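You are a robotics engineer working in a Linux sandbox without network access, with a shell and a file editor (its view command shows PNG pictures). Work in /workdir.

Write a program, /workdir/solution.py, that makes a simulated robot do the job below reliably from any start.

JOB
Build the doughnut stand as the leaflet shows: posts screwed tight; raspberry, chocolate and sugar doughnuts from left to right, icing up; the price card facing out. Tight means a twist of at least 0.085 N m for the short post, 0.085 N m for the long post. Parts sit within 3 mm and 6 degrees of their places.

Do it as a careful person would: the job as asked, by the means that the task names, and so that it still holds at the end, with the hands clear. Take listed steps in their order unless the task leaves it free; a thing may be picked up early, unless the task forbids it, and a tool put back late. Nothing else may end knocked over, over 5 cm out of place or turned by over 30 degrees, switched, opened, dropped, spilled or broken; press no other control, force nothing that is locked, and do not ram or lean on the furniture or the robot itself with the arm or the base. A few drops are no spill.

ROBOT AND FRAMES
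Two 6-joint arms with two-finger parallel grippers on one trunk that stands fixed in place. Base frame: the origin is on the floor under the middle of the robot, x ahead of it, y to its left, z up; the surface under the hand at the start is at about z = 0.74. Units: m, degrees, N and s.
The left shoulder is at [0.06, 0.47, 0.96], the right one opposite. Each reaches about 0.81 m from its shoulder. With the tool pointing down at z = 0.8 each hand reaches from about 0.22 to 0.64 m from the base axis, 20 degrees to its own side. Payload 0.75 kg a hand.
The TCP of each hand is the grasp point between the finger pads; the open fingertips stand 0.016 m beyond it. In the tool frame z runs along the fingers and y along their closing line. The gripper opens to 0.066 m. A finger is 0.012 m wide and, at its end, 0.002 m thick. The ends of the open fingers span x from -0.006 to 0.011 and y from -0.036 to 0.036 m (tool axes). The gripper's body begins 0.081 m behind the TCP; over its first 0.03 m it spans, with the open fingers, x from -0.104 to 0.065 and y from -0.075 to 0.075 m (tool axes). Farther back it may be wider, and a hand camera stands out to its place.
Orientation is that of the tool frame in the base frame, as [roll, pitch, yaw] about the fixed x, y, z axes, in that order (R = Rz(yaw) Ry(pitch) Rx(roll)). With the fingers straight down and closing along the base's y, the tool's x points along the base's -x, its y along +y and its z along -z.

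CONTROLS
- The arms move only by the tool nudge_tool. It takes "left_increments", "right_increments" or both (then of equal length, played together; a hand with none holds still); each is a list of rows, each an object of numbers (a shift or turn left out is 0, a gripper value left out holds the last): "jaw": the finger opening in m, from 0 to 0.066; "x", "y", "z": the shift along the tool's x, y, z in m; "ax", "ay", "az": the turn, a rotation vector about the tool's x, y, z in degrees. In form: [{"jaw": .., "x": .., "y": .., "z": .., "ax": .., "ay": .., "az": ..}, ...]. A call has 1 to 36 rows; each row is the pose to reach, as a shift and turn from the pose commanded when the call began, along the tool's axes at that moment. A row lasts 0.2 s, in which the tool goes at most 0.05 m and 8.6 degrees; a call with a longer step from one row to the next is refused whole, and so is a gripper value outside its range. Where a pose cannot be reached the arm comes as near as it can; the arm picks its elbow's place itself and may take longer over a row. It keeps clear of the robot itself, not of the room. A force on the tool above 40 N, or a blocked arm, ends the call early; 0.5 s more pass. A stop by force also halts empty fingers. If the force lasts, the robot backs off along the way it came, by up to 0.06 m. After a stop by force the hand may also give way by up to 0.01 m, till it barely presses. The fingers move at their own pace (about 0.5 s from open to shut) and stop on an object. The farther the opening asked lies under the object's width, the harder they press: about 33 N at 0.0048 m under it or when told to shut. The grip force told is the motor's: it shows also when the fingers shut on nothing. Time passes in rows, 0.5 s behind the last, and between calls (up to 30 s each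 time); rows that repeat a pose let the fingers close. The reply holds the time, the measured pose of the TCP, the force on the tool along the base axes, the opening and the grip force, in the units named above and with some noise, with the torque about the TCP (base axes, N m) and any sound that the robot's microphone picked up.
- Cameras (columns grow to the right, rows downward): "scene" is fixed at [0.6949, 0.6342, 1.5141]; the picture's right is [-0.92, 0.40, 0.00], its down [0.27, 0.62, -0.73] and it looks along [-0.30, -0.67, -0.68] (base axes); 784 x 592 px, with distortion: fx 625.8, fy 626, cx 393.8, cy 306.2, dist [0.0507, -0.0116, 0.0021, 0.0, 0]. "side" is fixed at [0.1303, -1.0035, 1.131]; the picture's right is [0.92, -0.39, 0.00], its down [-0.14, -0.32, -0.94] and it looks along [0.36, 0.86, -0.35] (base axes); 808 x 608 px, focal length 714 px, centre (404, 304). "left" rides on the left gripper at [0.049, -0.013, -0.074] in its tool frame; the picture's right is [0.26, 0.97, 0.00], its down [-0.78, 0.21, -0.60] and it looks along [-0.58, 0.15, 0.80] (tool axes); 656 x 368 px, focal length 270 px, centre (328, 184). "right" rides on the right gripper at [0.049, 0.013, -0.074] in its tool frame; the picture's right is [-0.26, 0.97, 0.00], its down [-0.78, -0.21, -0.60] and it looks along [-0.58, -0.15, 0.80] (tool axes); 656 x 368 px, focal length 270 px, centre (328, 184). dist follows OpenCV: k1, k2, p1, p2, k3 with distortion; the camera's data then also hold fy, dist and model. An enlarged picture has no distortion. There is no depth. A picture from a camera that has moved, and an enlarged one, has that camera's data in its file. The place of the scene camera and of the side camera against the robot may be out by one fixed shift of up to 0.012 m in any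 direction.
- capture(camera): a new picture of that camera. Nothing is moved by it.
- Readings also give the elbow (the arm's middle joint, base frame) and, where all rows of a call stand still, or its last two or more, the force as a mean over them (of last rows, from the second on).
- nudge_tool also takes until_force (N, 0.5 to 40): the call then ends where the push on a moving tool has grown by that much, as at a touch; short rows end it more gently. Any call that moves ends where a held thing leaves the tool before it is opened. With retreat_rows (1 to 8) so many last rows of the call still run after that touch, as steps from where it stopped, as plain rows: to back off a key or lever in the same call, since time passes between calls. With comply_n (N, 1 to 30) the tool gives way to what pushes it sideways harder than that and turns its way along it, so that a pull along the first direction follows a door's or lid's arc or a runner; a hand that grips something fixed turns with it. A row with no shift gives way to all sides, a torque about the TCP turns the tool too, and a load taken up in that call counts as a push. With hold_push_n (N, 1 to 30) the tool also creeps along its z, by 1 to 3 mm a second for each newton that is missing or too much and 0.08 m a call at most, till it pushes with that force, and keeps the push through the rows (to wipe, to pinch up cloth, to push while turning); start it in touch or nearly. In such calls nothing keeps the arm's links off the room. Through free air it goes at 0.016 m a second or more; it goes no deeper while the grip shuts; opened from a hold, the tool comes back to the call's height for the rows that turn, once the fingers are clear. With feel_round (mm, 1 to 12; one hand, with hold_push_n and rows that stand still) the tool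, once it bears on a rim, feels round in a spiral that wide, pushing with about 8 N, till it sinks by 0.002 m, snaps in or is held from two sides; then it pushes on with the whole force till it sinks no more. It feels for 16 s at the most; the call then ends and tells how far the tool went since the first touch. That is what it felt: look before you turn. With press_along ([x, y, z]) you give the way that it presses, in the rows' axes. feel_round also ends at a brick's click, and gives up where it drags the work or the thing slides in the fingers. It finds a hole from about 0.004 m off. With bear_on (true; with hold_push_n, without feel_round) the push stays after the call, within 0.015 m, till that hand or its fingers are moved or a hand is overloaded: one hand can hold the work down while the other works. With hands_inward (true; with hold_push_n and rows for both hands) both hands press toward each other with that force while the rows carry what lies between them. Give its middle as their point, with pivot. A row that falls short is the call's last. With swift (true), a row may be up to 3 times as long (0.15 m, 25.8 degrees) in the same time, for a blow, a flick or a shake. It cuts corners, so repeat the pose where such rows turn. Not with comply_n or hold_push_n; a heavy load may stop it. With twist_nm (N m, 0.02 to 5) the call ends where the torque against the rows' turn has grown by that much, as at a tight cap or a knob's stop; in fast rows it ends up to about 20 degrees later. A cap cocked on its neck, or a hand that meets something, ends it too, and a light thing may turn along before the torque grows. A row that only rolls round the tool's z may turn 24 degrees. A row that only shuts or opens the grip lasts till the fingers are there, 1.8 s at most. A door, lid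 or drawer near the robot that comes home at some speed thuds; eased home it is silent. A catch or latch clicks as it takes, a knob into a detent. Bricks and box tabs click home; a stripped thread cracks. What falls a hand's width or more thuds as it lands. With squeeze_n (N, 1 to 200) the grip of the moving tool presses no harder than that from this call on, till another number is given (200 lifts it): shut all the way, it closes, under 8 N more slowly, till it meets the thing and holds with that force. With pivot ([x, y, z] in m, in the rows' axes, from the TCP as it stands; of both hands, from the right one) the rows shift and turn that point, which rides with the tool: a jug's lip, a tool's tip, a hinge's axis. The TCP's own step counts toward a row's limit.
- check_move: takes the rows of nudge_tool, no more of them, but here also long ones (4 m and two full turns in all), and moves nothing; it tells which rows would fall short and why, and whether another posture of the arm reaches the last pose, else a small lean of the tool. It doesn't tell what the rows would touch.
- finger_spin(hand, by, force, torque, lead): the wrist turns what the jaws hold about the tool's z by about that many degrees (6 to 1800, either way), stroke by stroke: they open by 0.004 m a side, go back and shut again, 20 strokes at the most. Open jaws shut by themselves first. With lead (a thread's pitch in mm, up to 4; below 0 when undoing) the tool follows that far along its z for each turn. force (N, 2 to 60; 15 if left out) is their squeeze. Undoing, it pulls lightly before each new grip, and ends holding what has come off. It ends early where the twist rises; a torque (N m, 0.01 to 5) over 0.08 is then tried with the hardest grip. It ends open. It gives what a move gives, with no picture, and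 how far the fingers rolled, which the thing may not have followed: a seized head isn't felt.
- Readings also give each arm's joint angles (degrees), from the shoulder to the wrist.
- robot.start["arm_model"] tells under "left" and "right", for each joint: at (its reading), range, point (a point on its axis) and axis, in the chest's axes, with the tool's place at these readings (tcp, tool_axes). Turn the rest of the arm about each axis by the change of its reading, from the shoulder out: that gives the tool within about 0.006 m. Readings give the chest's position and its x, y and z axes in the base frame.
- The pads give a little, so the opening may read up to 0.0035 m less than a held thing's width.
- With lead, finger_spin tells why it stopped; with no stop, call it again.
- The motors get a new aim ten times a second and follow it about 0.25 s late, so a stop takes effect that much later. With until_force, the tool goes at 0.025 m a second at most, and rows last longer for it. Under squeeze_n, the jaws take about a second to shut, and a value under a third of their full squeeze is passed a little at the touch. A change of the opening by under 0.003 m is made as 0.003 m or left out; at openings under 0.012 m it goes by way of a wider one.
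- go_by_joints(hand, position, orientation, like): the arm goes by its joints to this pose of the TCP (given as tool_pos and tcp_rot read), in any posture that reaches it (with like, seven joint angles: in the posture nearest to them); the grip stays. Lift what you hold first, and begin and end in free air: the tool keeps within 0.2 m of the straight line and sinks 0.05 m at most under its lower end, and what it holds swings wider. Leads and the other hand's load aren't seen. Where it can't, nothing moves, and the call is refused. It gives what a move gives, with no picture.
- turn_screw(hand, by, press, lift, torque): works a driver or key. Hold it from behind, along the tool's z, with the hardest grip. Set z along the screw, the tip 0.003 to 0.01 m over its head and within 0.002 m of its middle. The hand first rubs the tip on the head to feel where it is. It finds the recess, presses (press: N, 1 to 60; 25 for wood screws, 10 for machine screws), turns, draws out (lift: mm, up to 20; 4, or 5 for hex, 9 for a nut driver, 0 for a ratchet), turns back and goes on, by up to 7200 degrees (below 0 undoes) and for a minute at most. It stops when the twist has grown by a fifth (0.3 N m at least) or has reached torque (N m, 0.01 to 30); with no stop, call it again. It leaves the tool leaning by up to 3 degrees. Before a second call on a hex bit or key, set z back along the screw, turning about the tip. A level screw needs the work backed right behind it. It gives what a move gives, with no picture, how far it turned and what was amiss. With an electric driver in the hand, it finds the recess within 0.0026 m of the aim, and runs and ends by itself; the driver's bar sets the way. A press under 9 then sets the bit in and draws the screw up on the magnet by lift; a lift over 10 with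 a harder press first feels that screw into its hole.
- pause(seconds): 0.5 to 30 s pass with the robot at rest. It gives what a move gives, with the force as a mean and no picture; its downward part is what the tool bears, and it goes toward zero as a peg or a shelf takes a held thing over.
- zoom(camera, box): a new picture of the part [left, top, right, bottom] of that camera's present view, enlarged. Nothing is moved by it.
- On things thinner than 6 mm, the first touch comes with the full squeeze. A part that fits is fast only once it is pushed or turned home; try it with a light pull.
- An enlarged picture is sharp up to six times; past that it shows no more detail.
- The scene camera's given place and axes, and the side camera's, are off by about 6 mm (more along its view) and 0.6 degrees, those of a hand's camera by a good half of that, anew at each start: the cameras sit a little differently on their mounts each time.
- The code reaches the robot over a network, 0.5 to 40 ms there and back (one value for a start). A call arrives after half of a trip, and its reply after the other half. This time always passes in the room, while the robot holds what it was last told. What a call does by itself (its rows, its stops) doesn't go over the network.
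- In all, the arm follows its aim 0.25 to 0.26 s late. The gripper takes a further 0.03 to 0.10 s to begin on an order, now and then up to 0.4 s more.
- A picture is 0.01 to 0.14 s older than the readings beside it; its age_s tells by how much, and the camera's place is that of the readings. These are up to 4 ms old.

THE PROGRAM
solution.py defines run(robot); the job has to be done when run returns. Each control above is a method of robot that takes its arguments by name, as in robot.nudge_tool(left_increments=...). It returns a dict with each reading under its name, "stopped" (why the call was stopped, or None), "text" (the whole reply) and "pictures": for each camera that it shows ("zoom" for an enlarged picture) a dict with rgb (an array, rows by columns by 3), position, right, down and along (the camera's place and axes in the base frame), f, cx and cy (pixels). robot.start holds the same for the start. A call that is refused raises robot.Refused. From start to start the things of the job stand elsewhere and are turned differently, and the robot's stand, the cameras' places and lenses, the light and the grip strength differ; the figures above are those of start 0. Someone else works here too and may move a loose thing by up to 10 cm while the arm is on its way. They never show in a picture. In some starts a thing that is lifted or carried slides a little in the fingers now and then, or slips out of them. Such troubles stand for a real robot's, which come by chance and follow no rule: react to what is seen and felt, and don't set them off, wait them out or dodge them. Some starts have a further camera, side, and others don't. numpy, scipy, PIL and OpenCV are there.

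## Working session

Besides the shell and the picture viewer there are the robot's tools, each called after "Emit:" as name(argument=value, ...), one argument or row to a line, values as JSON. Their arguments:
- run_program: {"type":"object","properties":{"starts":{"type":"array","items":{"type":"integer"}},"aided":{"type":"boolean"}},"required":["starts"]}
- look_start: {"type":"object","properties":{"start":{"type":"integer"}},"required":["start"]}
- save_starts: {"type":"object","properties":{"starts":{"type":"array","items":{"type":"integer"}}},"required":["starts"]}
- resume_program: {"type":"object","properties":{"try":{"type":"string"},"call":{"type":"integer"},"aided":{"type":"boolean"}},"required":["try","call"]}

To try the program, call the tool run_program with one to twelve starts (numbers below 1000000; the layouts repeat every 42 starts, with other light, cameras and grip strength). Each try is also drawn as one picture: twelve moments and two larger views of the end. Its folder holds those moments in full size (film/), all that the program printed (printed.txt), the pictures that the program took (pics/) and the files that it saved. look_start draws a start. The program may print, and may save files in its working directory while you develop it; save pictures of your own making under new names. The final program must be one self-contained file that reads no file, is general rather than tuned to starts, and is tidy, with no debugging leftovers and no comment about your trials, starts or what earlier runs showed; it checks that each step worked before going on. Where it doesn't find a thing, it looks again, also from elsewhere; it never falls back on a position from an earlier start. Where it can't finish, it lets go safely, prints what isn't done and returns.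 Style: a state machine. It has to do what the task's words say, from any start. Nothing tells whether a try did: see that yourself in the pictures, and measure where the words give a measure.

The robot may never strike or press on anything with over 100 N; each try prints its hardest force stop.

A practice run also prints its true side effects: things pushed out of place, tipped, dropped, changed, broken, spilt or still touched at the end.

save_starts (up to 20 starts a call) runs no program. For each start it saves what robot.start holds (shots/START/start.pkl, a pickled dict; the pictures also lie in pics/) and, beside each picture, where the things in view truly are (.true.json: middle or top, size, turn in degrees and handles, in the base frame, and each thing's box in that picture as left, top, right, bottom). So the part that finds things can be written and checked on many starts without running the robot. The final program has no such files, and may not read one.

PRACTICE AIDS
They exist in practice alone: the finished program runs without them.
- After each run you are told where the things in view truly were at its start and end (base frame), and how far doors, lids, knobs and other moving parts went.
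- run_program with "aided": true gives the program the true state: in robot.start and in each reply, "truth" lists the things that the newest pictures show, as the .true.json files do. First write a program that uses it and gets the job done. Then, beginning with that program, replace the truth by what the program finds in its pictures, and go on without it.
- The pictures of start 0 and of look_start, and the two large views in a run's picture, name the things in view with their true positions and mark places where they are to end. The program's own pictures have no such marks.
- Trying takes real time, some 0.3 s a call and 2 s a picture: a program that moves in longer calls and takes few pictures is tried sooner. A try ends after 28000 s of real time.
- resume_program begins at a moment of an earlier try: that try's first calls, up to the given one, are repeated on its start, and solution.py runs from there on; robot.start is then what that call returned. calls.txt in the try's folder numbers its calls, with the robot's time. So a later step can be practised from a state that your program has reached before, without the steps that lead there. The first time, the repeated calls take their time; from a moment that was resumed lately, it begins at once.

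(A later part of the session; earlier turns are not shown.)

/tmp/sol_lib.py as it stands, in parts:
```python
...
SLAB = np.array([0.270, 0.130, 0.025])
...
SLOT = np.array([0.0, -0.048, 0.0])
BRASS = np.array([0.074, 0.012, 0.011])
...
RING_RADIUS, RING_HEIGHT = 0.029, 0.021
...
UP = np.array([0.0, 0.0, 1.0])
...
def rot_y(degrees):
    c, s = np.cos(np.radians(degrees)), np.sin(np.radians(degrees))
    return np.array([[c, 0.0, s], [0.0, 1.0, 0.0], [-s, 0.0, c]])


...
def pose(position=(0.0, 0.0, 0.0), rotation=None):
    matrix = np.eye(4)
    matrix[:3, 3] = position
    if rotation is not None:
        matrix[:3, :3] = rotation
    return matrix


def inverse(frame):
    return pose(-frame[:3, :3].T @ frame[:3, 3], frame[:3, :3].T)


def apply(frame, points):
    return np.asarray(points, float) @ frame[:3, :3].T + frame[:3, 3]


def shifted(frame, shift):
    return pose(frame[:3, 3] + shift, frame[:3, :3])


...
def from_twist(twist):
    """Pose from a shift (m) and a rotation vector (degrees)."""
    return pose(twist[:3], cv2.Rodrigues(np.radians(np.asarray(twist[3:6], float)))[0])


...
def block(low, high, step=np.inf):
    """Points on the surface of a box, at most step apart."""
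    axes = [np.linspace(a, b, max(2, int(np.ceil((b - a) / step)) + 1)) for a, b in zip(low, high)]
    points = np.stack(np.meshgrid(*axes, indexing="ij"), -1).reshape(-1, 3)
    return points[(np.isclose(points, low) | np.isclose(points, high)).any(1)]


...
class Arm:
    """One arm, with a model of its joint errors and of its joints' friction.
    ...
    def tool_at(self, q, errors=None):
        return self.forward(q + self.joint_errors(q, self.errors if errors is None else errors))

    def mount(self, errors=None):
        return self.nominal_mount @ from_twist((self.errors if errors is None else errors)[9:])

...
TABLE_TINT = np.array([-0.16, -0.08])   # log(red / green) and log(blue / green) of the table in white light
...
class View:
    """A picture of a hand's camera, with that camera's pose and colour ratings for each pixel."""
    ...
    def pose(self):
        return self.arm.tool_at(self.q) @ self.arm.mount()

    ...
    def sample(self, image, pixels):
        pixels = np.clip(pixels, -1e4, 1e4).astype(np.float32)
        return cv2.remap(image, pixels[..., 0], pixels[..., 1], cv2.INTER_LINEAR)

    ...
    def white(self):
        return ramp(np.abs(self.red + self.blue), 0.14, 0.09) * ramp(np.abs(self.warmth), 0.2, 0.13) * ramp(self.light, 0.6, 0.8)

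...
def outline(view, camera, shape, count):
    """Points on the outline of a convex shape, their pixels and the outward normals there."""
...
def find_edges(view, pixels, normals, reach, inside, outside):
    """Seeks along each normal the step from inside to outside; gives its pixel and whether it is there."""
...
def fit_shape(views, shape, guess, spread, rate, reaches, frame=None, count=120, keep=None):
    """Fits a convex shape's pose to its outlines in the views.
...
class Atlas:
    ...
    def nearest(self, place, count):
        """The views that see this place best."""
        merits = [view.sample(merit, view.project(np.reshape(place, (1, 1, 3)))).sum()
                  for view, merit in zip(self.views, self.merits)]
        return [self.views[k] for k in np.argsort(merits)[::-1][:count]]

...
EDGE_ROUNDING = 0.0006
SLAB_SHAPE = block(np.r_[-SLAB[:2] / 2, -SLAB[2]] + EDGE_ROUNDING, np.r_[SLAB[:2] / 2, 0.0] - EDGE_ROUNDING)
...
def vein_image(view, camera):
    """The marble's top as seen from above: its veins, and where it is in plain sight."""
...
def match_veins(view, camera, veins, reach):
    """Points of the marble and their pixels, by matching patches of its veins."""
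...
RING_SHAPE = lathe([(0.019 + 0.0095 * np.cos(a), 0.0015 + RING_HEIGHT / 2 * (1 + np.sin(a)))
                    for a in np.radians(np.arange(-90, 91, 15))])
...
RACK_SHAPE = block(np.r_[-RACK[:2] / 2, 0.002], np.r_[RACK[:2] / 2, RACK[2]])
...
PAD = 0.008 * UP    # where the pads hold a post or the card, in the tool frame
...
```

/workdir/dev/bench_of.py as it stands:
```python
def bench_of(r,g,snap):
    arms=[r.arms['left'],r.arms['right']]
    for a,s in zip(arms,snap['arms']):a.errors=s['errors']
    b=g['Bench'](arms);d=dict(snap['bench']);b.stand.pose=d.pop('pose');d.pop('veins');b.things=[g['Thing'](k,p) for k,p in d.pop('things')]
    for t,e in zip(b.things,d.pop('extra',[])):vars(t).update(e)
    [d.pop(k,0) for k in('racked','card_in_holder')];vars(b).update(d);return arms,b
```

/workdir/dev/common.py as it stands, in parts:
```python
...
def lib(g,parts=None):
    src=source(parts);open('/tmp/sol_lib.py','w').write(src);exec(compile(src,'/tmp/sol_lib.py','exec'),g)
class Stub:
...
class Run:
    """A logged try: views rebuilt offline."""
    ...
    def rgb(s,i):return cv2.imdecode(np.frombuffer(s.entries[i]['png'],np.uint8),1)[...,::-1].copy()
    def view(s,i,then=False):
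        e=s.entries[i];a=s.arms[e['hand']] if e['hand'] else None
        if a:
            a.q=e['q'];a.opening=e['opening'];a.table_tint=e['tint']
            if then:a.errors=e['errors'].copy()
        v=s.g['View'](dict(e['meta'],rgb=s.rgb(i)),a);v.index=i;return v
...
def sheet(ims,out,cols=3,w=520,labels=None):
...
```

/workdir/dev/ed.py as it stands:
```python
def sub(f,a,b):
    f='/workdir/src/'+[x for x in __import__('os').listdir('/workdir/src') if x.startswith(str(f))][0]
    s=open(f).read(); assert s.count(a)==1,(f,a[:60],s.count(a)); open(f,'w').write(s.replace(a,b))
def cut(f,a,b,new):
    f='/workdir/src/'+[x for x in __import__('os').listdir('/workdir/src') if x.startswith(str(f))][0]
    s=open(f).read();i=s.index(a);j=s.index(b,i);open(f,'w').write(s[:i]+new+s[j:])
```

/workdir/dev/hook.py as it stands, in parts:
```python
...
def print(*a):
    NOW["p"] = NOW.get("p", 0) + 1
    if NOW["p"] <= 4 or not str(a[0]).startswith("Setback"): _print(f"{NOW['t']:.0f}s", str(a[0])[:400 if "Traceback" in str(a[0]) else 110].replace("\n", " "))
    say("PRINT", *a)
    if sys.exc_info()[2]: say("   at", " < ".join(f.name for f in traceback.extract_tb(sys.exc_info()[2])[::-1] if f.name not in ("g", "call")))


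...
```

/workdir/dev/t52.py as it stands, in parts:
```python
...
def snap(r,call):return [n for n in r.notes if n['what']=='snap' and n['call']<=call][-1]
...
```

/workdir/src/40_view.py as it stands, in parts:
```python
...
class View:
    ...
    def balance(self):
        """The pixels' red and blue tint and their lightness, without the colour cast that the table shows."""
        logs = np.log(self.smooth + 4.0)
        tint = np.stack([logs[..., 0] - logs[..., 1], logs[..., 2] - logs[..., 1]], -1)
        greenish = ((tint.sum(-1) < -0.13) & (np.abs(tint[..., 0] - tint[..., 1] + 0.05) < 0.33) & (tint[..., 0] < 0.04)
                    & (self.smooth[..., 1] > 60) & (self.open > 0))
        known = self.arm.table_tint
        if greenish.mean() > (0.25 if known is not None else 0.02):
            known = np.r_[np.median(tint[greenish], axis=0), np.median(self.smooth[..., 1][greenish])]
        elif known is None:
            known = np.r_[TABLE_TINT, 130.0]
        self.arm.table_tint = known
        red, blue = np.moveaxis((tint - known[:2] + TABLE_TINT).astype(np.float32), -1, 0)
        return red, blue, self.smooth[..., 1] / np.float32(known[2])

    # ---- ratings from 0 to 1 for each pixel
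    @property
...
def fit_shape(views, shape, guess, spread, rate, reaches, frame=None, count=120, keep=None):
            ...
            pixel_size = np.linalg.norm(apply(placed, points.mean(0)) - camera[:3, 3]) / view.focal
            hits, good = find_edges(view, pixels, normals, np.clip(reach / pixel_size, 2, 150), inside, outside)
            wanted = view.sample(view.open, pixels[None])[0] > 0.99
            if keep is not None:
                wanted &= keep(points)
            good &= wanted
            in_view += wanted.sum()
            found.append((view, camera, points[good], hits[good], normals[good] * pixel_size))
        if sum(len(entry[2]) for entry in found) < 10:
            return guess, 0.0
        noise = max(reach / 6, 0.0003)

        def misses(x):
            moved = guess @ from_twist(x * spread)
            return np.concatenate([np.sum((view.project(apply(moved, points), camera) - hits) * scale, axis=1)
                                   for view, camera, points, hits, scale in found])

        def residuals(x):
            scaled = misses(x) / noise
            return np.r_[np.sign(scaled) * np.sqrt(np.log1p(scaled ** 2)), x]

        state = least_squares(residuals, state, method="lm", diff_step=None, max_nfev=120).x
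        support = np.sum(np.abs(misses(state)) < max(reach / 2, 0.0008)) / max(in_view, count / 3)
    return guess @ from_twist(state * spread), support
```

```bash
cd /workdir/dev; cat > t66.py <<'E'
from common import *
lib(globals())
rows=[]
for n in sorted(int(os.path.basename(d)) for d in glob.glob('/workdir/shots/*')):
    s=Stub(n)
    for h in('left','right'):
        a=Arm(s,h);p=s.start['pictures'][h];v=View(p,a)
        w=(v.white*v.open>0.5)&(v.light>1.1)
        sat=(v.rgb.min(2)>=252)[w].mean() if w.sum()>2000 else np.nan
        g=v.rgb[...,1].astype(np.float32);t=cv2.erode((v.table*v.open>0.9).astype(np.uint8),np.ones((9,9)))>0
        noise=(g-cv2.GaussianBlur(g,(0,0),1.5))[t].std() if t.sum()>500 else np.nan
        rows.append((n,h,*a.table_tint,sat,noise,t.mean()))
rows.sort(key=lambda r:-r[4])
print(len(rows))
for r in rows[:22]+rows[-8:]:print(r[0],r[1],np.round(r[2:],2))
A=np.array([r[2:] for r in rows]);print(np.nanpercentile(A,[0,5,50,95,100],axis=0))
old=np.array([r[2:] for r in rows if r[0]<32]);print(np.nanpercentile(old,[0,5,50,95,100],axis=0))
sel=rows[:12]+rows[-3:]
sheet([Stub(r[0]).start['pictures'][r[1]]['rgb'] for r in sel],'a.png',3,480,[f'{r[0]} {r[1]}' for r in sel])
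E
python3 t66.py
```

```text
184
42 right [ -0.24  -0.01 192.8    0.68   1.56   0.17]
23 right [ -0.13  -0.11 170.28   0.35   0.77   0.2 ]
102 left [ -0.22  -0.02 167.93   0.52   0.76   0.22]
60 right [ -0.17  -0.05 165.82   0.08   1.69   0.23]
56 right [ -0.16  -0.06 164.36   0.34   0.98   0.16]
4 left [ -0.18  -0.07 163.25   0.73   1.02   0.27]
100 right [ -0.14  -0.07 163.23   0.14   0.82   0.17]
20 left [ -0.15  -0.05 162.71   0.48   1.22   0.26]
64 left [ -0.14  -0.07 161.31   0.41   2.06   0.21]
70 left [ -0.18  -0.01 161.02   0.38   0.97   0.28]
50 left [ -0.18  -0.06 160.42   0.7    0.72   0.26]
13 left [ -0.15  -0.11 159.6    0.41   2.11   0.19]
10 left [ -0.19  -0.05 158.36   0.59   1.04   0.27]
92 right [ -0.15  -0.11 158.25   0.45   1.09   0.19]
85 right [ -0.15  -0.1  156.95   0.19   1.04   0.2 ]
43 right [ -0.16  -0.07 154.36   0.04   1.38   0.18]
28 right [ -0.13  -0.11 153.22   0.3    1.11   0.17]
7 right [ -0.19  -0.08 151.09   0.13   1.95   0.16]
62 right [ -0.18  -0.03 150.73   0.01   1.22   0.16]
56 left [ -0.2   -0.05 150.47   0.42   1.2    0.28]
6 right [ -0.2   -0.08 149.33   0.22   0.96   0.19]
87 right [ -0.14  -0.07 149.06   0.15   0.97   0.17]
25 left [ -0.14  -0.08 106.44   0.     1.09   0.22]
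99 right [ -0.15  -0.16 104.73   0.     2.16   0.16]
1 right [ -0.14  -0.12 104.35   0.     1.54   0.15]
17 left [ -0.16  -0.03 103.02   0.     1.39   0.23]
16 right [ -0.18  -0.07 102.54   0.     1.52   0.15]
111 left [ -0.14  -0.05 100.38   0.     0.91   0.1 ]
90 right [-0.1  -0.15 98.51  0.    0.66  0.16]
24 right [-0.1  -0.11 97.94  0.    1.69  0.13]
[[ -0.26  -0.2   97.94   0.     0.65   0.1 ]
 [ -0.23  -0.14 106.82   0.     0.73   0.15]
 [ -0.16  -0.07 128.32   0.     1.2    0.2 ]
 [ -0.1   -0.01 160.93   0.4    2.11   0.3 ]
 [  0.02   0.03 192.8    0.73   2.31   0.35]]
[[ -0.26  -0.2   97.94   0.     0.72   0.13]
 [ -0.22  -0.14 104.66   0.     0.74   0.15]
 [ -0.15  -0.08 127.31   0.     1.18   0.2 ]
 [ -0.09  -0.02 159.41   0.4    1.94   0.31]
 [  0.02   0.   170.28   0.73   2.11   0.35]]
```

View /workdir/out/a.png

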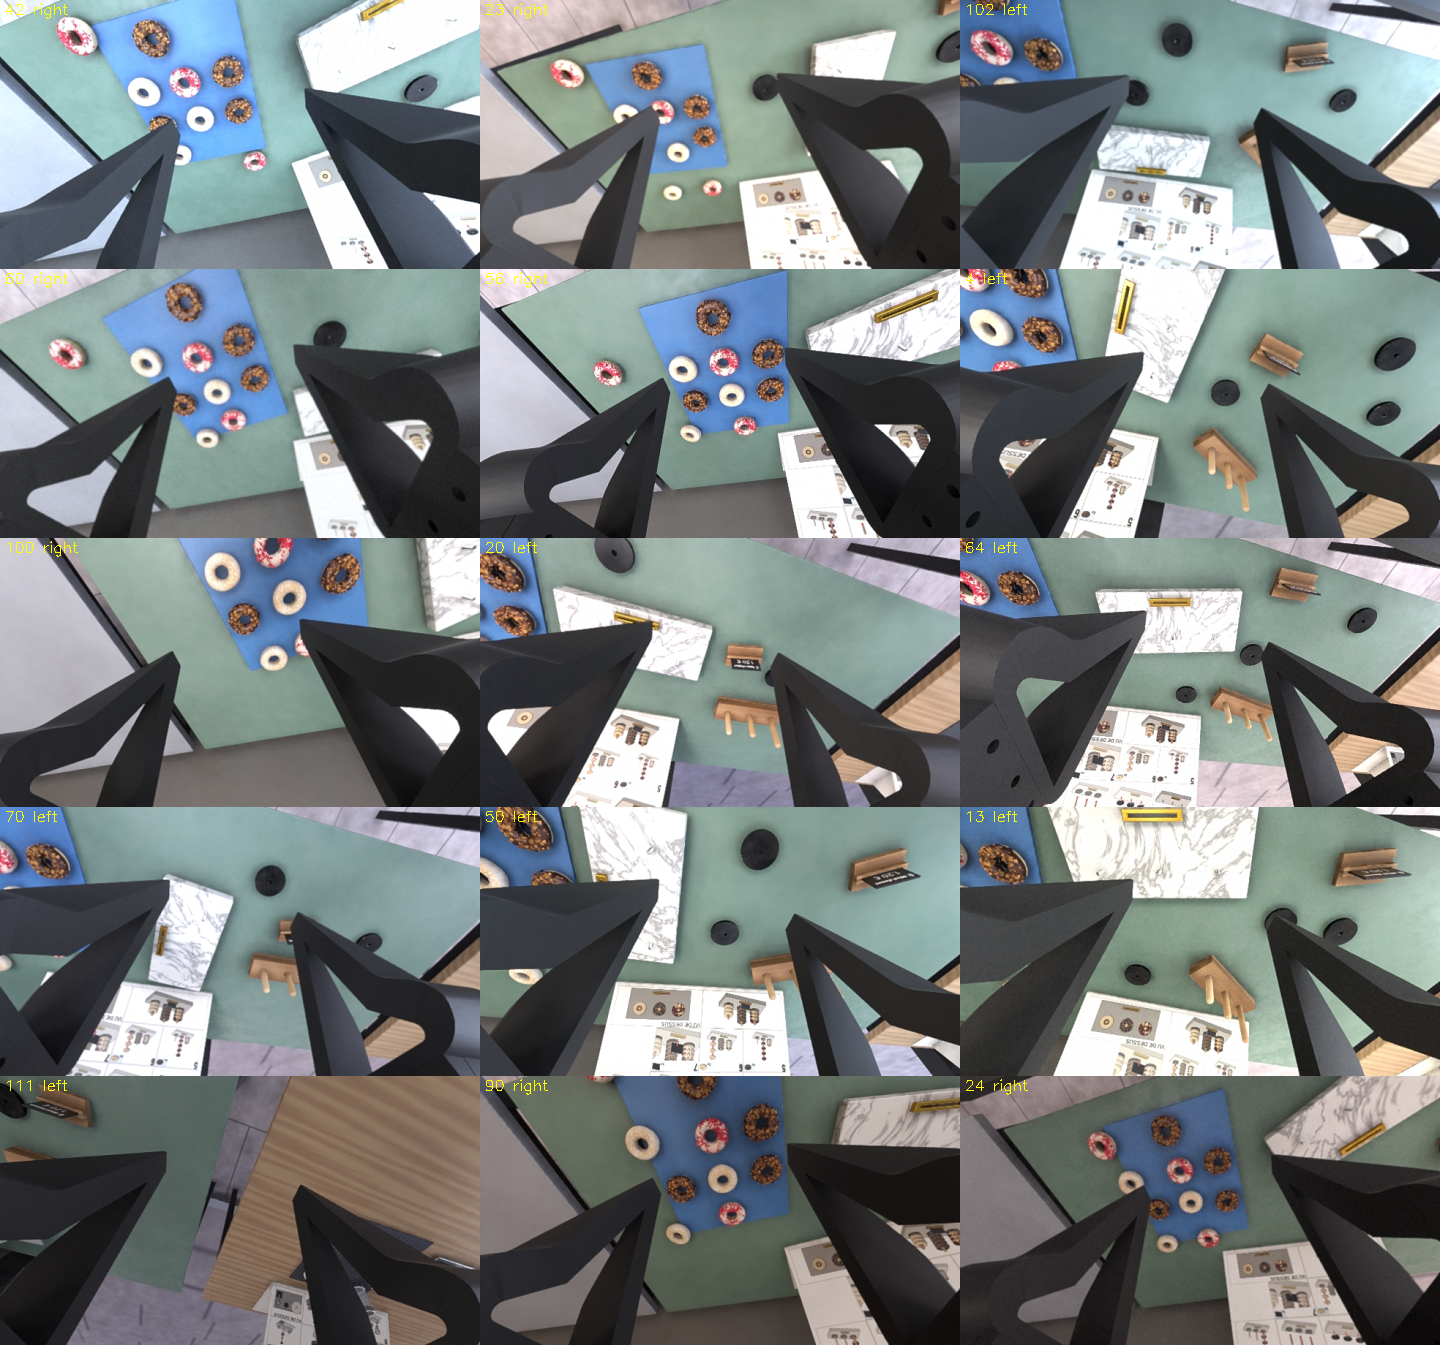

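```bash
cd /workdir/dev; cat bench_of.py; cat > t67.py <<'E'
from t52 import *
r=Run('041_start50',globals());s=snap(r,414);arms,b=bench_of(r,globals(),s)
st=b.stand;ims=[np.nan_to_num(st.veins.T*4+.5)]
for i in(102,103,94):
    v=r.view(i);cam=inverse(st.pose)@v.pose;im,w=vein_image(v,cam);ims+=[im.T*4+.5*w.T]
    print(i,len(match_veins(v,cam,st.veins,16)[0]),w.mean())
ims+=[r.rgb(102),r.rgb(103)]
sheet(ims,'a.png',2,700)
import collections
# how many patches in earlier runs
for d in sorted(glob.glob('/workdir/runs/03[6-9]*')+glob.glob('/workdir/runs/04*')):
    try:L=[l.split() for l in open(d+'/trace.txt') if ' veins ' in l]
    except:continue
    n=np.array([int(l[4]) for l in L]);print(d[-12:],len(n),np.percentile(n,[0,10,50]) if len(n) else'',(n<8).sum())
E
python3 t67.py
```

```text
def bench_of(r,g,snap):
    arms=[r.arms['left'],r.arms['right']]
    for a,s in zip(arms,snap['arms']):a.errors=s['errors']
    b=g['Bench'](arms);d=dict(snap['bench']);b.stand.pose=d.pop('pose');d.pop('veins');b.things=[g['Thing'](k,p) for k,p in d.pop('things')]
    for t,e in zip(b.things,d.pop('extra',[])):vars(t).update(e)
    [d.pop(k,0) for k in('racked','card_in_holder')];vars(b).update(d);return arms,bTraceback (most recent call last):
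  File "/workdir/dev/t67.py", line 3, in <module>
    st=b.stand;ims=[np.nan_to_num(st.veins.T*4+.5)]
                                  ^^^^^^^^^^
AttributeError: 'NoneType' object has no attribute 'T'
```

View /workdir/out/a.png

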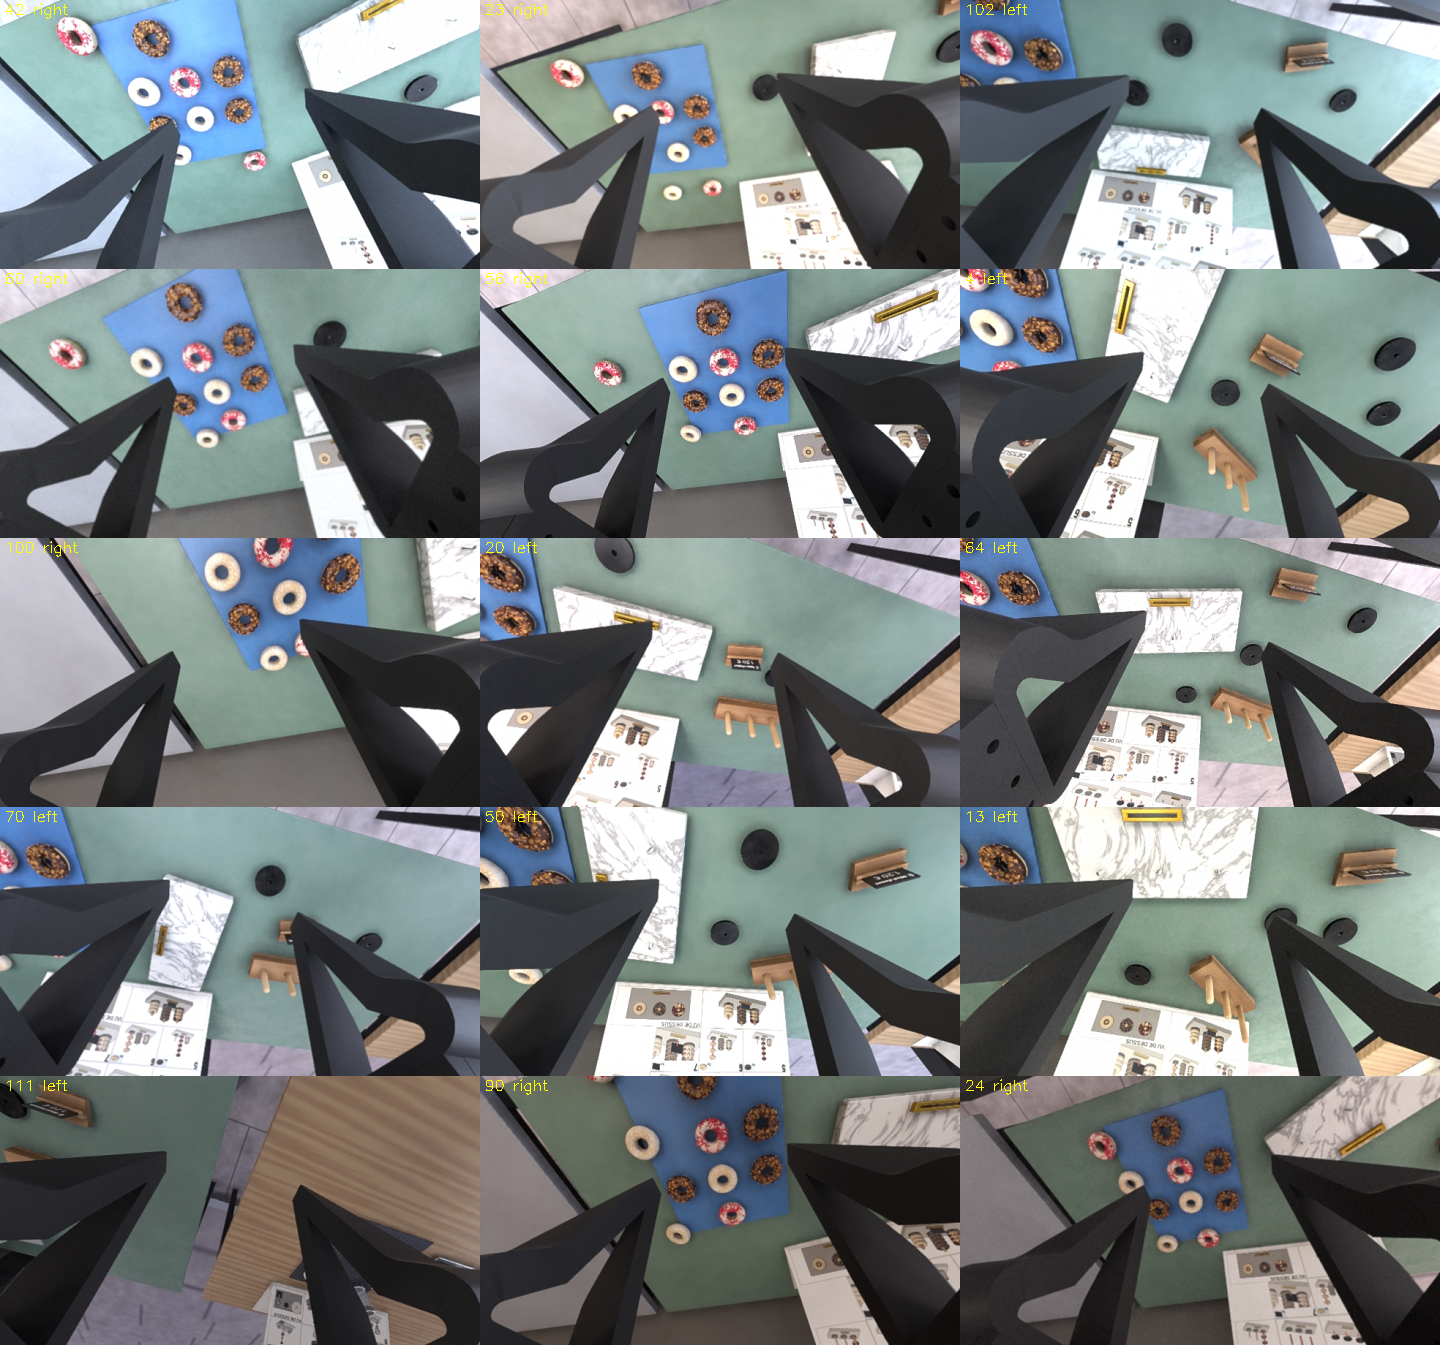

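```bash
cd /workdir/dev; sed -i 's/^st=b.stand;/st=b.stand;st.veins=[n for n in r.notes if n["what"]=="bench"][0]["veins"];/; s/a.png/b.png/' t67.py; python3 t67.py
```

```text
102 7 0.1420115
103 0 0.11333334
94 37 0.23792529
/036_start14 32 [ 5.  15.6 48.5] 3
/036_start17 41 [ 0. 17. 58.] 1
/036_start24 56 [ 6.  7. 41.] 7
/036_start25 40 [ 0.   9.  46.5] 2
/036_start27 14 [ 57.   65.1 145. ] 0
/036_start29 41 [ 7. 28. 54.] 1
s/037_start1 44 [11. 13. 49.] 0
/037_start12 46 [13. 20. 45.] 0
/037_start13 17 [18.  43.6 98. ] 0
/037_start18 41 [19. 24. 61.] 0
/037_start19 53 [19.  29.6 51. ] 0
s/037_start2 59 [17.  28.6 56. ] 0
/037_start23 63 [ 0.  16.4 50. ] 2
/037_start27 57 [13. 19. 49.] 0
/038_start13 25 [ 50. 189. 193.] 0
/038_start14 30 [ 79.  100.4 194.5] 0
/038_start20 48 [16.  35.2 62. ] 0
/038_start28 28 [ 25.  107.7 122. ] 0
/038_start30 37 [11. 53. 95.] 0
/038_start31 39 [ 28.  61. 138.] 0
s/038_start5 27 [ 37.  135.6 179. ] 0
/039_start13 45 [ 5.  11.4 48. ] 1
/039_start14 64 [ 5.  11.6 38.5] 3
/039_start20 70 [ 0.   8.  44.5] 6
/039_start27 56 [13.  16.5 55.5] 0
/039_start28 45 [ 9. 17. 52.] 0
/039_start30 54 [11.  22.3 60.5] 0
/039_start31 62 [ 0.  21.4 51. ] 1
s/039_start5 52 [10.  15.4 51. ] 0
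s/040_start3 6 [196.  196.5 202.5] 0
s/040_start9 3 [239.  239.6 242. ] 0
/041_start42 0  0
/041_start50 42 [ 0.   0.  12.5] 10
/041_start51 48 [ 6. 14. 48.] 1
/041_start52 46 [11. 18. 54.] 0
/041_start63 48 [15. 27. 67.] 0
```

View /workdir/out/b.png

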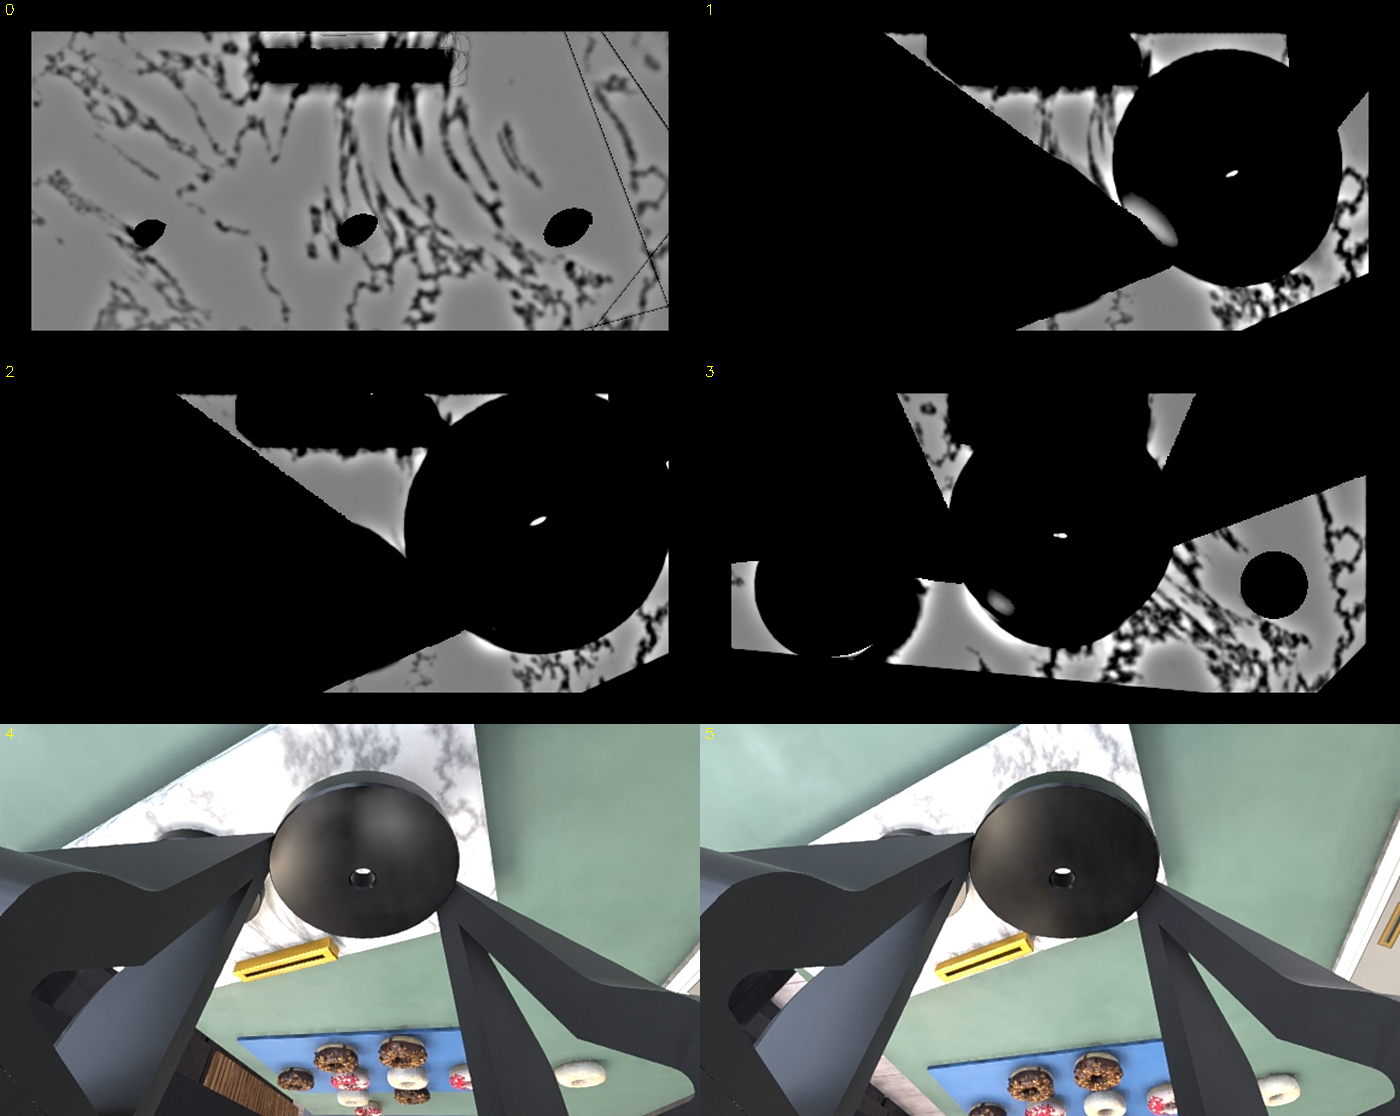

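```bash
cd /workdir/dev; cp -r ../src ../src_041; grep -n "fit_shape(" ../src/*.py | cut -c1-220; sed -n 75,186p ../src/45_atlas.py
```

```text
../src/40_view.py:155:def fit_shape(views, shape, guess, spread, rate, reaches, frame=None, count=120, keep=None):
../src/55_calib.py:54:            found, support = fit_shape([view], SLAB_SHAPE, start, (0.03, 0.03, 0.02, 5, 5, 8), rate_slab,
../src/58_things.py:128:        return fit_shape(views, self.shape, guess, spread, self.rate, reaches[0 if rough else 1:], keep=self.is_clear)
../src/58_things.py:151:            found, support = fit_shape([view], shape, pose(PAD, rot_y(swing)), spread, self.rate, (0.006, 0.002, 0.001),
../src/58_things.py:172:    fits = [fit_shape([view], RING_SHAPE, shifted(foot, RING_HEIGHT * (count - 1) * UP), (0.004, 0.004, 0.02, 0.01, 0.01, 0.01),
../src/60_bench.py:156:        self.rack = fit_shape(atlas.nearest(guess[:3, 3], 6), RACK_SHAPE, guess, (0.01, 0.01, 0.0002, 0.01, 0.01, 4),

def at_place(layer, places):
    cells = np.rint((np.asarray(places)[..., :2] - MAP[0, 0]) / CELL).astype(int)
    return layer[np.clip(cells[..., 0], 0, len(MAP_X) - 1), np.clip(cells[..., 1], 0, len(MAP_Y) - 1)]


def spot_slab(atlas):
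    """Rough pose of the white slab with its brass slot, and a score of the match."""
    white = np.maximum(atlas.layer("white", MARBLE), atlas.layer("brass", MARBLE))
    ground, brass = atlas.layer("ground", MARBLE), atlas.layer("brass", MARBLE + BRASS[2])
    best = (None, 0.0)
    for yaw in range(0, 180, 5):
        shape = (correlate(white - 2 * ground, box_kernel(SLAB, yaw))
                 + 0.5 * correlate(ground - white, border_kernel(SLAB, yaw)))
        for turn in (yaw, yaw - 180):
            slot = correlate(brass, box_kernel(BRASS[:2] + 0.016, turn, 0.09, SLOT[:2]))
            place, score = peak_of(shape * ramp(slot, 0.02, 0.15) + 0.3 * slot)
            if score > best[1]:
                best = (pose(np.r_[place, MARBLE], rot_z(turn)), score)
    return best


def spot_block(size, inside, outside, allowed):
    """Pose on the table of a block of this size, from layers that rate its top and its surroundings, and a score."""
    best = (None, 0.0)
    for yaw in range(-180, 0, 4):
        half = size[0] / 2 + 0.04
        score = correlate(inside, box_kernel(size, yaw, half)) * correlate(outside, border_kernel(size, yaw, half))
        place, score = peak_of(score * allowed)
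        if score > best[1]:
            best = (pose(np.r_[place, TABLE], rot_z(yaw)), score)
    return best


def spot_standing_post(atlas, allowed):
    """The place where wood most likely stands tall, and a score of the match."""
    wood = np.min([atlas.layer("warm", TABLE + height) for height in (0.045, 0.06, 0.075)], axis=0)
    return peak_of(correlate(wood, ring_kernel(-CELL, 0.005)) * allowed)


def spot_lying_post(atlas, length, floor, allowed):
    """The pose of a post of this length that lies on this floor, and a score of the match."""
    height = floor + POST_RADIUS
    size = np.array([length, 2 * POST_RADIUS])
    middle, score = spot_block(size, atlas.layer("warm", height), atlas.layer("plain", height), allowed)
    if middle is None:
        return None, 0.0
    brass = ndimage.maximum_filter(atlas.layer("brass", height), 5)
    ends = [pose(np.r_[middle[:2, 3], height], middle[:3, :3] @ rot_y(turn)) @ pose(-length / 2 * UP) for turn in (90, -90)]
    return max(ends, key=lambda end: at_place(brass, apply(end, FERRULE / 2 * UP))), score


def spot_leaflet(atlas):
    """The middle of the leaflet's foot, with x pointing behind it."""
    paper, table = 1 - atlas.layer("ground", TABLE), atlas.layer("table", TABLE)
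    size, best = np.array([0.09, LEAFLET[0] - 0.01]), (None, -1.0)
    for yaw in range(-21, 22, 3):
        behind = correlate(paper, box_kernel(size, yaw, 0.26, (size[0] / 2, 0.0)))
        ahead = correlate(table, box_kernel((0.016, size[1]), yaw, 0.26, (-0.008, 0.0)))
        beside = sum(correlate(table, box_kernel((0.02, 0.02), yaw, 0.26, (0.01, side * (size[1] / 2 + 0.012))))
                     for side in (-1, 1))
        place, score = peak_of(behind ** 2 * (ahead + 0.2 * beside) * (np.abs(MAP[..., 1]) < 0.4) * (MAP[..., 0] < 0.84))
        if score > best[1]:
            best = (pose(np.r_[place, TABLE], rot_z(yaw)), score)
    return best[0]


def largest_patch(layer):
    """The places of the largest connected part of a layer."""
    labels, count = ndimage.label(layer > 0.5)
    return MAP[labels == 1 + np.argmax(np.bincount(labels.ravel())[1:])] if count else MAP[:0, 0]


def spot_tray(atlas):
    places = largest_patch(atlas.layer("tray", TRAY))
    if len(places) < 200:
        raise Setback("the tray is not in sight")
    centre, size, yaw = cv2.minAreaRect(places.astype(np.float32))
    return prism(centre, (TABLE + TRAY) / 2, np.array(size) / 2 + CELL / 2, yaw=yaw)


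def table_margins(atlas):
    """For each cell of the map, how far it lies inside the table's edges."""
    places = largest_patch(ndimage.grey_closing(atlas.layer("ground", TABLE), 3))
    cells = np.rint((places - MAP[0, 0]) / CELL).astype(np.int32)[:, ::-1]
    top = cv2.fillConvexPoly(np.zeros(MAP.shape[:2], np.uint8), cv2.convexHull(cells), 1)
    return CELL * (ndimage.distance_transform_edt(top) - ndimage.distance_transform_edt(1 - top))


def spot_round_things(atlas, allowed, floor=TRAY - 0.002, backdrop="ground", least=0.5):
    """Discs and doughnuts on a floor of the given rating, as (kind, place, score)."""
    middle, low = floor + 0.015, floor + 0.006
    body, beside = ring_kernel(0.013, 0.025), ring_kernel(0.033, 0.041)
    bare = atlas.layer(backdrop, middle)
    colours = [correlate(atlas.layer(rating, middle + 0.004), body) for rating in ("light", "crimson", "warmth")]
    iced = ramp(correlate(atlas.layer("warm", middle + 0.004), body) + colours[1], 0.3, 0.5)
    rings = correlate(1 - bare, body) ** 2 * (0.3 + 0.7 * correlate(bare, beside)) * iced
    discs = (correlate(atlas.layer("dark", low), ring_kernel(0.005, 0.025))
             * (0.3 + 0.7 * correlate(atlas.layer(backdrop, low), beside)))
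    score, found = np.maximum(rings, discs) * allowed * (atlas.coverage(middle) > 0.5), []
    while score.max() > least:
        place, peak = peak_of(score)
        kind = "disc" if at_place(discs - rings, place) > 0 else flavour_of(*(at_place(colour, place) for colour in colours))
        found.append((kind, place, peak))
        score[flat_distance(MAP, place) < 0.045] = 0.0
    return found


def flavour_of(light, crimson, warmth):
    return "raspberry" if crimson > 0.08 else "sugar" if warmth < 0.4 else "chocolate" if light < 0.82 else OVERTURNED
```

```bash
cd /workdir/dev; cat > e.py <<'E'
from ed import *
sub(40,'''        self.arm.table_tint = known
        red, blue = np.moveaxis((tint - known[:2] + TABLE_TINT).astype(np.float32), -1, 0)
        return red, blue, self.smooth[..., 1] / np.float32(known[2])
''','''        self.arm.table_tint = known
        cast = np.insert(known[:2] - TABLE_TINT, 1, 0.0).astype(np.float32)
        red, green, blue = np.moveaxis(np.minimum(logs - cast, np.log(np.float32(259)) - cast.max()), -1, 0)
        return red - green, blue - green, self.smooth[..., 1] / np.float32(known[2])
''')
sub(40,'''without the colour cast that the table shows."""''','''without the colour cast that the table shows.

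        What is overexposed stays white.
        """''')
cut(40,'def fit_shape(','        if sum(len(entry[2])','''def fit_shapes(views, bodies, guess, spread, reaches, frame=None, keep=None, unhidden=lambda view: view.open):
    """Fits the pose of convex bodies that belong together to their outlines in the views.

    bodies: each one's shape, what gives a view's ratings of its inside and outside, and the points to take on it.
    spread: how far the pose may leave the guess, along and about its own axes (m, degrees).
    reaches: search widths (m), wide to narrow.
    frame: gives a view's camera pose in the frame of the fit; the base frame if left out.
    keep, unhidden: tell which points of the bodies, and which pixels of a view, are to be used.
    Returns the pose and the share of the outlines in view that agrees with it.
    """
    spread, state, support = np.asarray(spread, float), np.zeros(6), 0.0
    sights = [(view, view.pose if frame is None else frame(view), unhidden(view), shape, rate(view), count)
              for view in views for shape, rate, count in bodies]
    for reach in reaches:
        placed, found, in_view = guess @ from_twist(state * spread), [], 0
        for view, camera, usable, shape, (inside, outside), count in sights:
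            points, pixels, normals = outline(view, inverse(placed) @ camera, shape, count)
            pixel_size = np.linalg.norm(apply(placed, points.mean(0)) - camera[:3, 3]) / view.focal
            hits, good = find_edges(view, pixels, normals, np.clip(reach / pixel_size, 2, 150), inside, outside)
            wanted = view.sample(usable, pixels[None])[0] > 0.99
            if keep is not None:
                wanted &= keep(points)
            good &= wanted
            in_view += wanted.sum()
            found.append((view, camera, points[good], hits[good], normals[good] * pixel_size))
''')
sub(40,'max(in_view, count / 3)','max(in_view, 40)')
sub(58,'''        return fit_shape(views, self.shape, guess, spread, self.rate, reaches[0 if rough else 1:], keep=self.is_clear)''',
'''        return fit_shapes(views, [(self.shape, self.rate, 120)], guess, spread, reaches[0 if rough else 1:], keep=self.is_clear)''')
sub(58,'''            found, support = fit_shape([view], shape, pose(PAD, rot_y(swing)), spread, self.rate, (0.006, 0.002, 0.001),
                                       frame=lambda _: view.arm.mount(), keep=keep)''','''            found, support = fit_shapes([view], [(shape, self.rate, 120)], pose(PAD, rot_y(swing)), spread,
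                                        (0.006, 0.002, 0.001), frame=lambda _: view.arm.mount(), keep=keep)''')
sub(58,'''    fits = [fit_shape([view], RING_SHAPE, shifted(foot, RING_HEIGHT * (count - 1) * UP), (0.004, 0.004, 0.02, 0.01, 0.01, 0.01),
                      rate_ring, (0.007, 0.003)) for count in counts]''','''    fits = [fit_shapes([view], [(RING_SHAPE, rate_ring, 120)], shifted(foot, RING_HEIGHT * (count - 1) * UP),
                       (0.004, 0.004, 0.02, 0.01, 0.01, 0.01), (0.007, 0.003)) for count in counts]''')
E
python3 e.py; sed -n 154,159p ../src/60_bench.py; grep -n "fit_shape" hook.py x_*.py | head
```

```text
        if score < 0.55:
            raise Setback("the rack of posts is not in sight")
        self.rack = fit_shape(atlas.nearest(guess[:3, 3], 6), RACK_SHAPE, guess, (0.01, 0.01, 0.0002, 0.01, 0.01, 4),
                              rate_rack, (0.012, 0.005, 0.003))[0]

    def read_holder(self, atlas, allowed, sightings):
```

```bash
cd /workdir/dev; cat > e.py <<'E'
from ed import *
sub(60,'''        self.rack = fit_shape(atlas.nearest(guess[:3, 3], 6), RACK_SHAPE, guess, (0.01, 0.01, 0.0002, 0.01, 0.01, 4),
                              rate_rack, (0.012, 0.005, 0.003))[0]''','''        self.rack = fit_shapes(atlas.nearest(guess[:3, 3], 6), [(RACK_SHAPE, rate_rack, 120)], guess,
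                               (0.01, 0.01, 0.0002, 0.01, 0.01, 4), (0.012, 0.005, 0.003))[0]''')
sub(55,'''            found, support = fit_shape([view], SLAB_SHAPE, start, (0.03, 0.03, 0.02, 5, 5, 8), rate_slab,
                                       (0.035, 0.015, 0.006, 0.003, 0.002), count=200)''','''            found, support = fit_shapes([view], [(SLAB_SHAPE, rate_slab, 200)], start, (0.03, 0.03, 0.02, 5, 5, 8),
                                       (0.035, 0.015, 0.006, 0.003, 0.002))''')
E
python3 e.py; cat > t68.py <<'E'
# outline fit against the vein fit in tracked views
from t52 import *
import sys
BRASS_SHAPE=block(SLOT-BRASS*(.5,.5,0),SLOT+BRASS*(.5,.5,1))
TOP=block(np.r_[-SLAB[:2]/2,-0.0007]+EDGE_ROUNDING,np.r_[SLAB[:2]/2,0.0]-EDGE_ROUNDING)
def rate_brass(v):return v.brass,v.plain
def rate_top(v):return v.white,np.ones_like(v.white)
def unh(v):
    m=(np.maximum(v.plain,v.brass)>.5).astype(np.uint8);m=cv2.morphologyEx(m,cv2.MORPH_CLOSE,np.ones((7,7),np.uint8))
    return v.open*cv2.erode(m,np.ones((7,7),np.uint8))
V={'slab':[(SLAB_SHAPE,rate_slab,300)],'slab+brass':[(SLAB_SHAPE,rate_slab,300),(BRASS_SHAPE,rate_brass,60)],'top+brass':[(TOP,rate_top,300),(BRASS_SHAPE,rate_brass,60)]}
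out=[]
for name in sys.argv[1:]:
    r=Run(name,globals())
    for n in r.notes:
        if n['what']!='veins' or n['n']<20:continue
        e=r.entries[n['view']]
        if e['tag']=='find_base':continue
        v=r.view(n['view'],then=True);tool=v.arm.tool_at(v.q)
        loc=apply(inverse(n['found']),apply(tool,0.03*UP));loc[2]=0.01
        row=[np.linalg.norm((apply(n['guess'],loc)-apply(n['found'],loc))[:2])*1e3]
        for k,b in V.items():
            f,s=fit_shapes([v],b,n['guess'],(0.004,0.004,0.001,0.01,0.01,0.4),(0.007,0.003,0.0015),unhidden=unh)
            row+=[np.linalg.norm((apply(f,loc)-apply(n['found'],loc))[:2])*1e3,s]
        out.append((name,n['view'],e['tag'],row))
A=np.array([o[3] for o in out]);print(len(A),list(V));print(np.percentile(A,[0,5,50,90,97,100],axis=0))
for o in sorted(out,key=lambda o:-o[3][3])[:8]:print(o[:3],np.round(o[3],2))
E
time python3 t68.py 041_start50 041_start51 041_start52 041_start63 037_start23 039_start20 039_start13
```

```text
237 ['slab', 'slab+brass', 'top+brass']
[[0.02 0.03 0.68 0.03 0.53 0.04 0.54]
 [0.16 0.22 0.83 0.19 0.77 0.19 0.75]
 [0.52 1.08 0.98 1.01 0.92 0.98 0.91]
 [1.33 1.89 1.   1.84 0.98 1.9  0.98]
 [1.8  2.21 1.   2.14 0.99 2.4  1.  ]
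 [2.35 5.19 1.   3.6  1.   3.82 1.  ]]
('039_start13', 168, 'thread_ring') [1.64 5.19 0.9  3.6  0.84 3.02 0.85]
('041_start51', 40, 'drag') [0.79 1.7  1.   2.7  0.94 2.56 0.95]
('041_start63', 141, 'thread_ring') [0.7  2.56 1.   2.51 0.95 2.41 0.95]
('041_start63', 136, 'thread_ring') [0.75 2.98 1.   2.35 0.89 2.18 0.88]
('041_start51', 80, 'thread_ring') [1.17 2.61 1.   2.3  0.84 2.08 0.83]
('041_start51', 92, 'thread_ring') [1.14 2.63 1.   2.26 0.89 2.37 0.85]
('041_start63', 148, 'thread_ring') [0.5  2.21 1.   2.19 0.99 2.11 0.99]
('041_start51', 85, 'thread_ring') [1.43 2.17 1.   2.14 0.86 1.97 0.85]
real	0m21.355s
user	0m20.611s
sys	0m0.916s
```

```bash
cd /workdir/dev; cat > t69.py <<'E'
# residuals of the outlines at the vein pose
from t52 import *
import sys,collections
BRASS_SHAPE=block(SLOT-BRASS*(.5,.5,0),SLOT+BRASS*(.5,.5,1))
def rate_brass(v):return v.brass,v.plain
for name in sys.argv[1:]:
    r=Run(name,globals());D=collections.defaultdict(list)
    for n in r.notes:
        if n['what']!='veins' or n['n']<25:continue
        e=r.entries[n['view']]
        v=r.view(n['view'],then=True);cam=inverse(n['found'])@v.pose
        for lab,shape,rate in(('s',SLAB_SHAPE,rate_slab),('b',BRASS_SHAPE,rate_brass)):
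            P,pix,nor=outline(v,cam,shape,300);hits,good=find_edges(v,pix,nor,5,*rate(v));good&=v.sample(v.open,pix[None])[0]>.99
            size=apply(inverse(cam),P)[:,2]/v.focal;res=np.sum((hits-pix)*nor,1)
            lo,hi=shape.min(0),shape.max(0)
            for side,m in dict(xm=P[:,0]<lo[0]+1e-6,xp=P[:,0]>hi[0]-1e-6,ym=P[:,1]<lo[1]+1e-6,yp=P[:,1]>hi[1]-1e-6).items():
                for lev,mz in dict(top=P[:,2]>hi[2]-1e-6,bot=P[:,2]<lo[2]+1e-6).items():
                    k=m&mz&good
                    if k.sum()>5:D[lab,lev,side].append((np.median(res[k]*size[k])*1e3,np.median(res[k])))
    print(name)
    for k in sorted(D):a=np.array(D[k]);print('  ',k,len(a),'mm %.2f sd %.2f  px %.2f sd %.2f'%(np.median(a[:,0]),a[:,0].std(),np.median(a[:,1]),a[:,1].std()))
E
time python3 t69.py 041_start51 041_start63 037_start23
```

```text
041_start51
   ('b', 'bot', 'xm') 8 mm 0.68 sd 0.78  px 1.01 sd 1.52
   ('b', 'bot', 'xp') 2 mm -0.93 sd 0.04  px -1.12 sd 0.12
   ('b', 'bot', 'yp') 28 mm -0.49 sd 0.77  px -0.55 sd 1.11
   ('b', 'top', 'xm') 7 mm -4.17 sd 2.82  px -5.19 sd 3.63
   ('b', 'top', 'xp') 21 mm -0.77 sd 0.54  px -0.94 sd 0.83
   ('b', 'top', 'ym') 30 mm 0.81 sd 1.67  px 0.95 sd 2.20
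   ('s', 'bot', 'yp') 10 mm -0.60 sd 0.48  px -0.87 sd 0.59
   ('s', 'top', 'xm') 19 mm 1.17 sd 0.27  px 1.66 sd 0.42
   ('s', 'top', 'xp') 27 mm -1.48 sd 0.50  px -2.08 sd 0.69
   ('s', 'top', 'ym') 37 mm 0.73 sd 0.66  px 0.87 sd 0.87
   ('s', 'top', 'yp') 26 mm -0.87 sd 0.84  px -1.19 sd 1.31
041_start63
   ('b', 'bot', 'xm') 11 mm 1.03 sd 0.40  px 1.50 sd 0.47
   ('b', 'bot', 'xp') 6 mm -1.17 sd 0.27  px -1.50 sd 0.35
   ('b', 'bot', 'ym') 1 mm 1.70 sd 0.00  px 3.00 sd 0.00
   ('b', 'bot', 'yp') 28 mm -0.95 sd 0.58  px -1.08 sd 0.70
   ('b', 'top', 'xm') 10 mm 0.73 sd 0.63  px 1.00 sd 0.80
   ('b', 'top', 'xp') 13 mm -1.34 sd 0.72  px -1.47 sd 0.92
   ('b', 'top', 'ym') 30 mm 0.76 sd 0.69  px 0.88 sd 0.88
   ('b', 'top', 'yp') 1 mm -0.49 sd 0.00  px -1.01 sd 0.00
   ('s', 'bot', 'yp') 14 mm -0.69 sd 0.36  px -0.96 sd 0.64
   ('s', 'top', 'xm') 22 mm 0.93 sd 0.53  px 1.31 sd 0.76
   ('s', 'top', 'xp') 36 mm -1.26 sd 0.55  px -1.49 sd 0.80
   ('s', 'top', 'ym') 42 mm 0.48 sd 0.61  px 0.61 sd 0.82
   ('s', 'top', 'yp') 28 mm -0.31 sd 0.99  px -0.45 sd 1.44
037_start23
   ('b', 'bot', 'xm') 3 mm 0.32 sd 0.55  px 0.62 sd 0.86
   ('b', 'bot', 'xp') 8 mm 0.00 sd 0.17  px 0.00 sd 0.19
   ('b', 'bot', 'ym') 5 mm 0.00 sd 0.46  px 0.00 sd 0.51
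   ('b', 'bot', 'yp') 23 mm 0.40 sd 0.30  px 0.50 sd 0.39
   ('b', 'top', 'xm') 21 mm -0.42 sd 0.80  px -0.50 sd 0.99
   ('b', 'top', 'xp') 14 mm -0.19 sd 0.28  px -0.25 sd 0.39
   ('b', 'top', 'ym') 27 mm 0.00 sd 0.36  px 0.00 sd 0.54
   ('b', 'top', 'yp') 6 mm 0.66 sd 0.26  px 0.74 sd 0.27
   ('s', 'bot', 'ym') 4 mm 0.34 sd 0.16  px 0.36 sd 0.13
   ('s', 'top', 'xm') 40 mm 0.48 sd 0.46  px 0.52 sd 0.86
   ('s', 'top', 'xp') 35 mm -0.40 sd 0.26  px -0.43 sd 0.37
   ('s', 'top', 'ym') 45 mm -0.15 sd 0.27  px -0.21 sd 0.38
   ('s', 'top', 'yp') 49 mm 0.10 sd 0.34  px 0.10 sd 0.47
real	0m3.129s
user	0m3.135s
sys	0m0.176s
```

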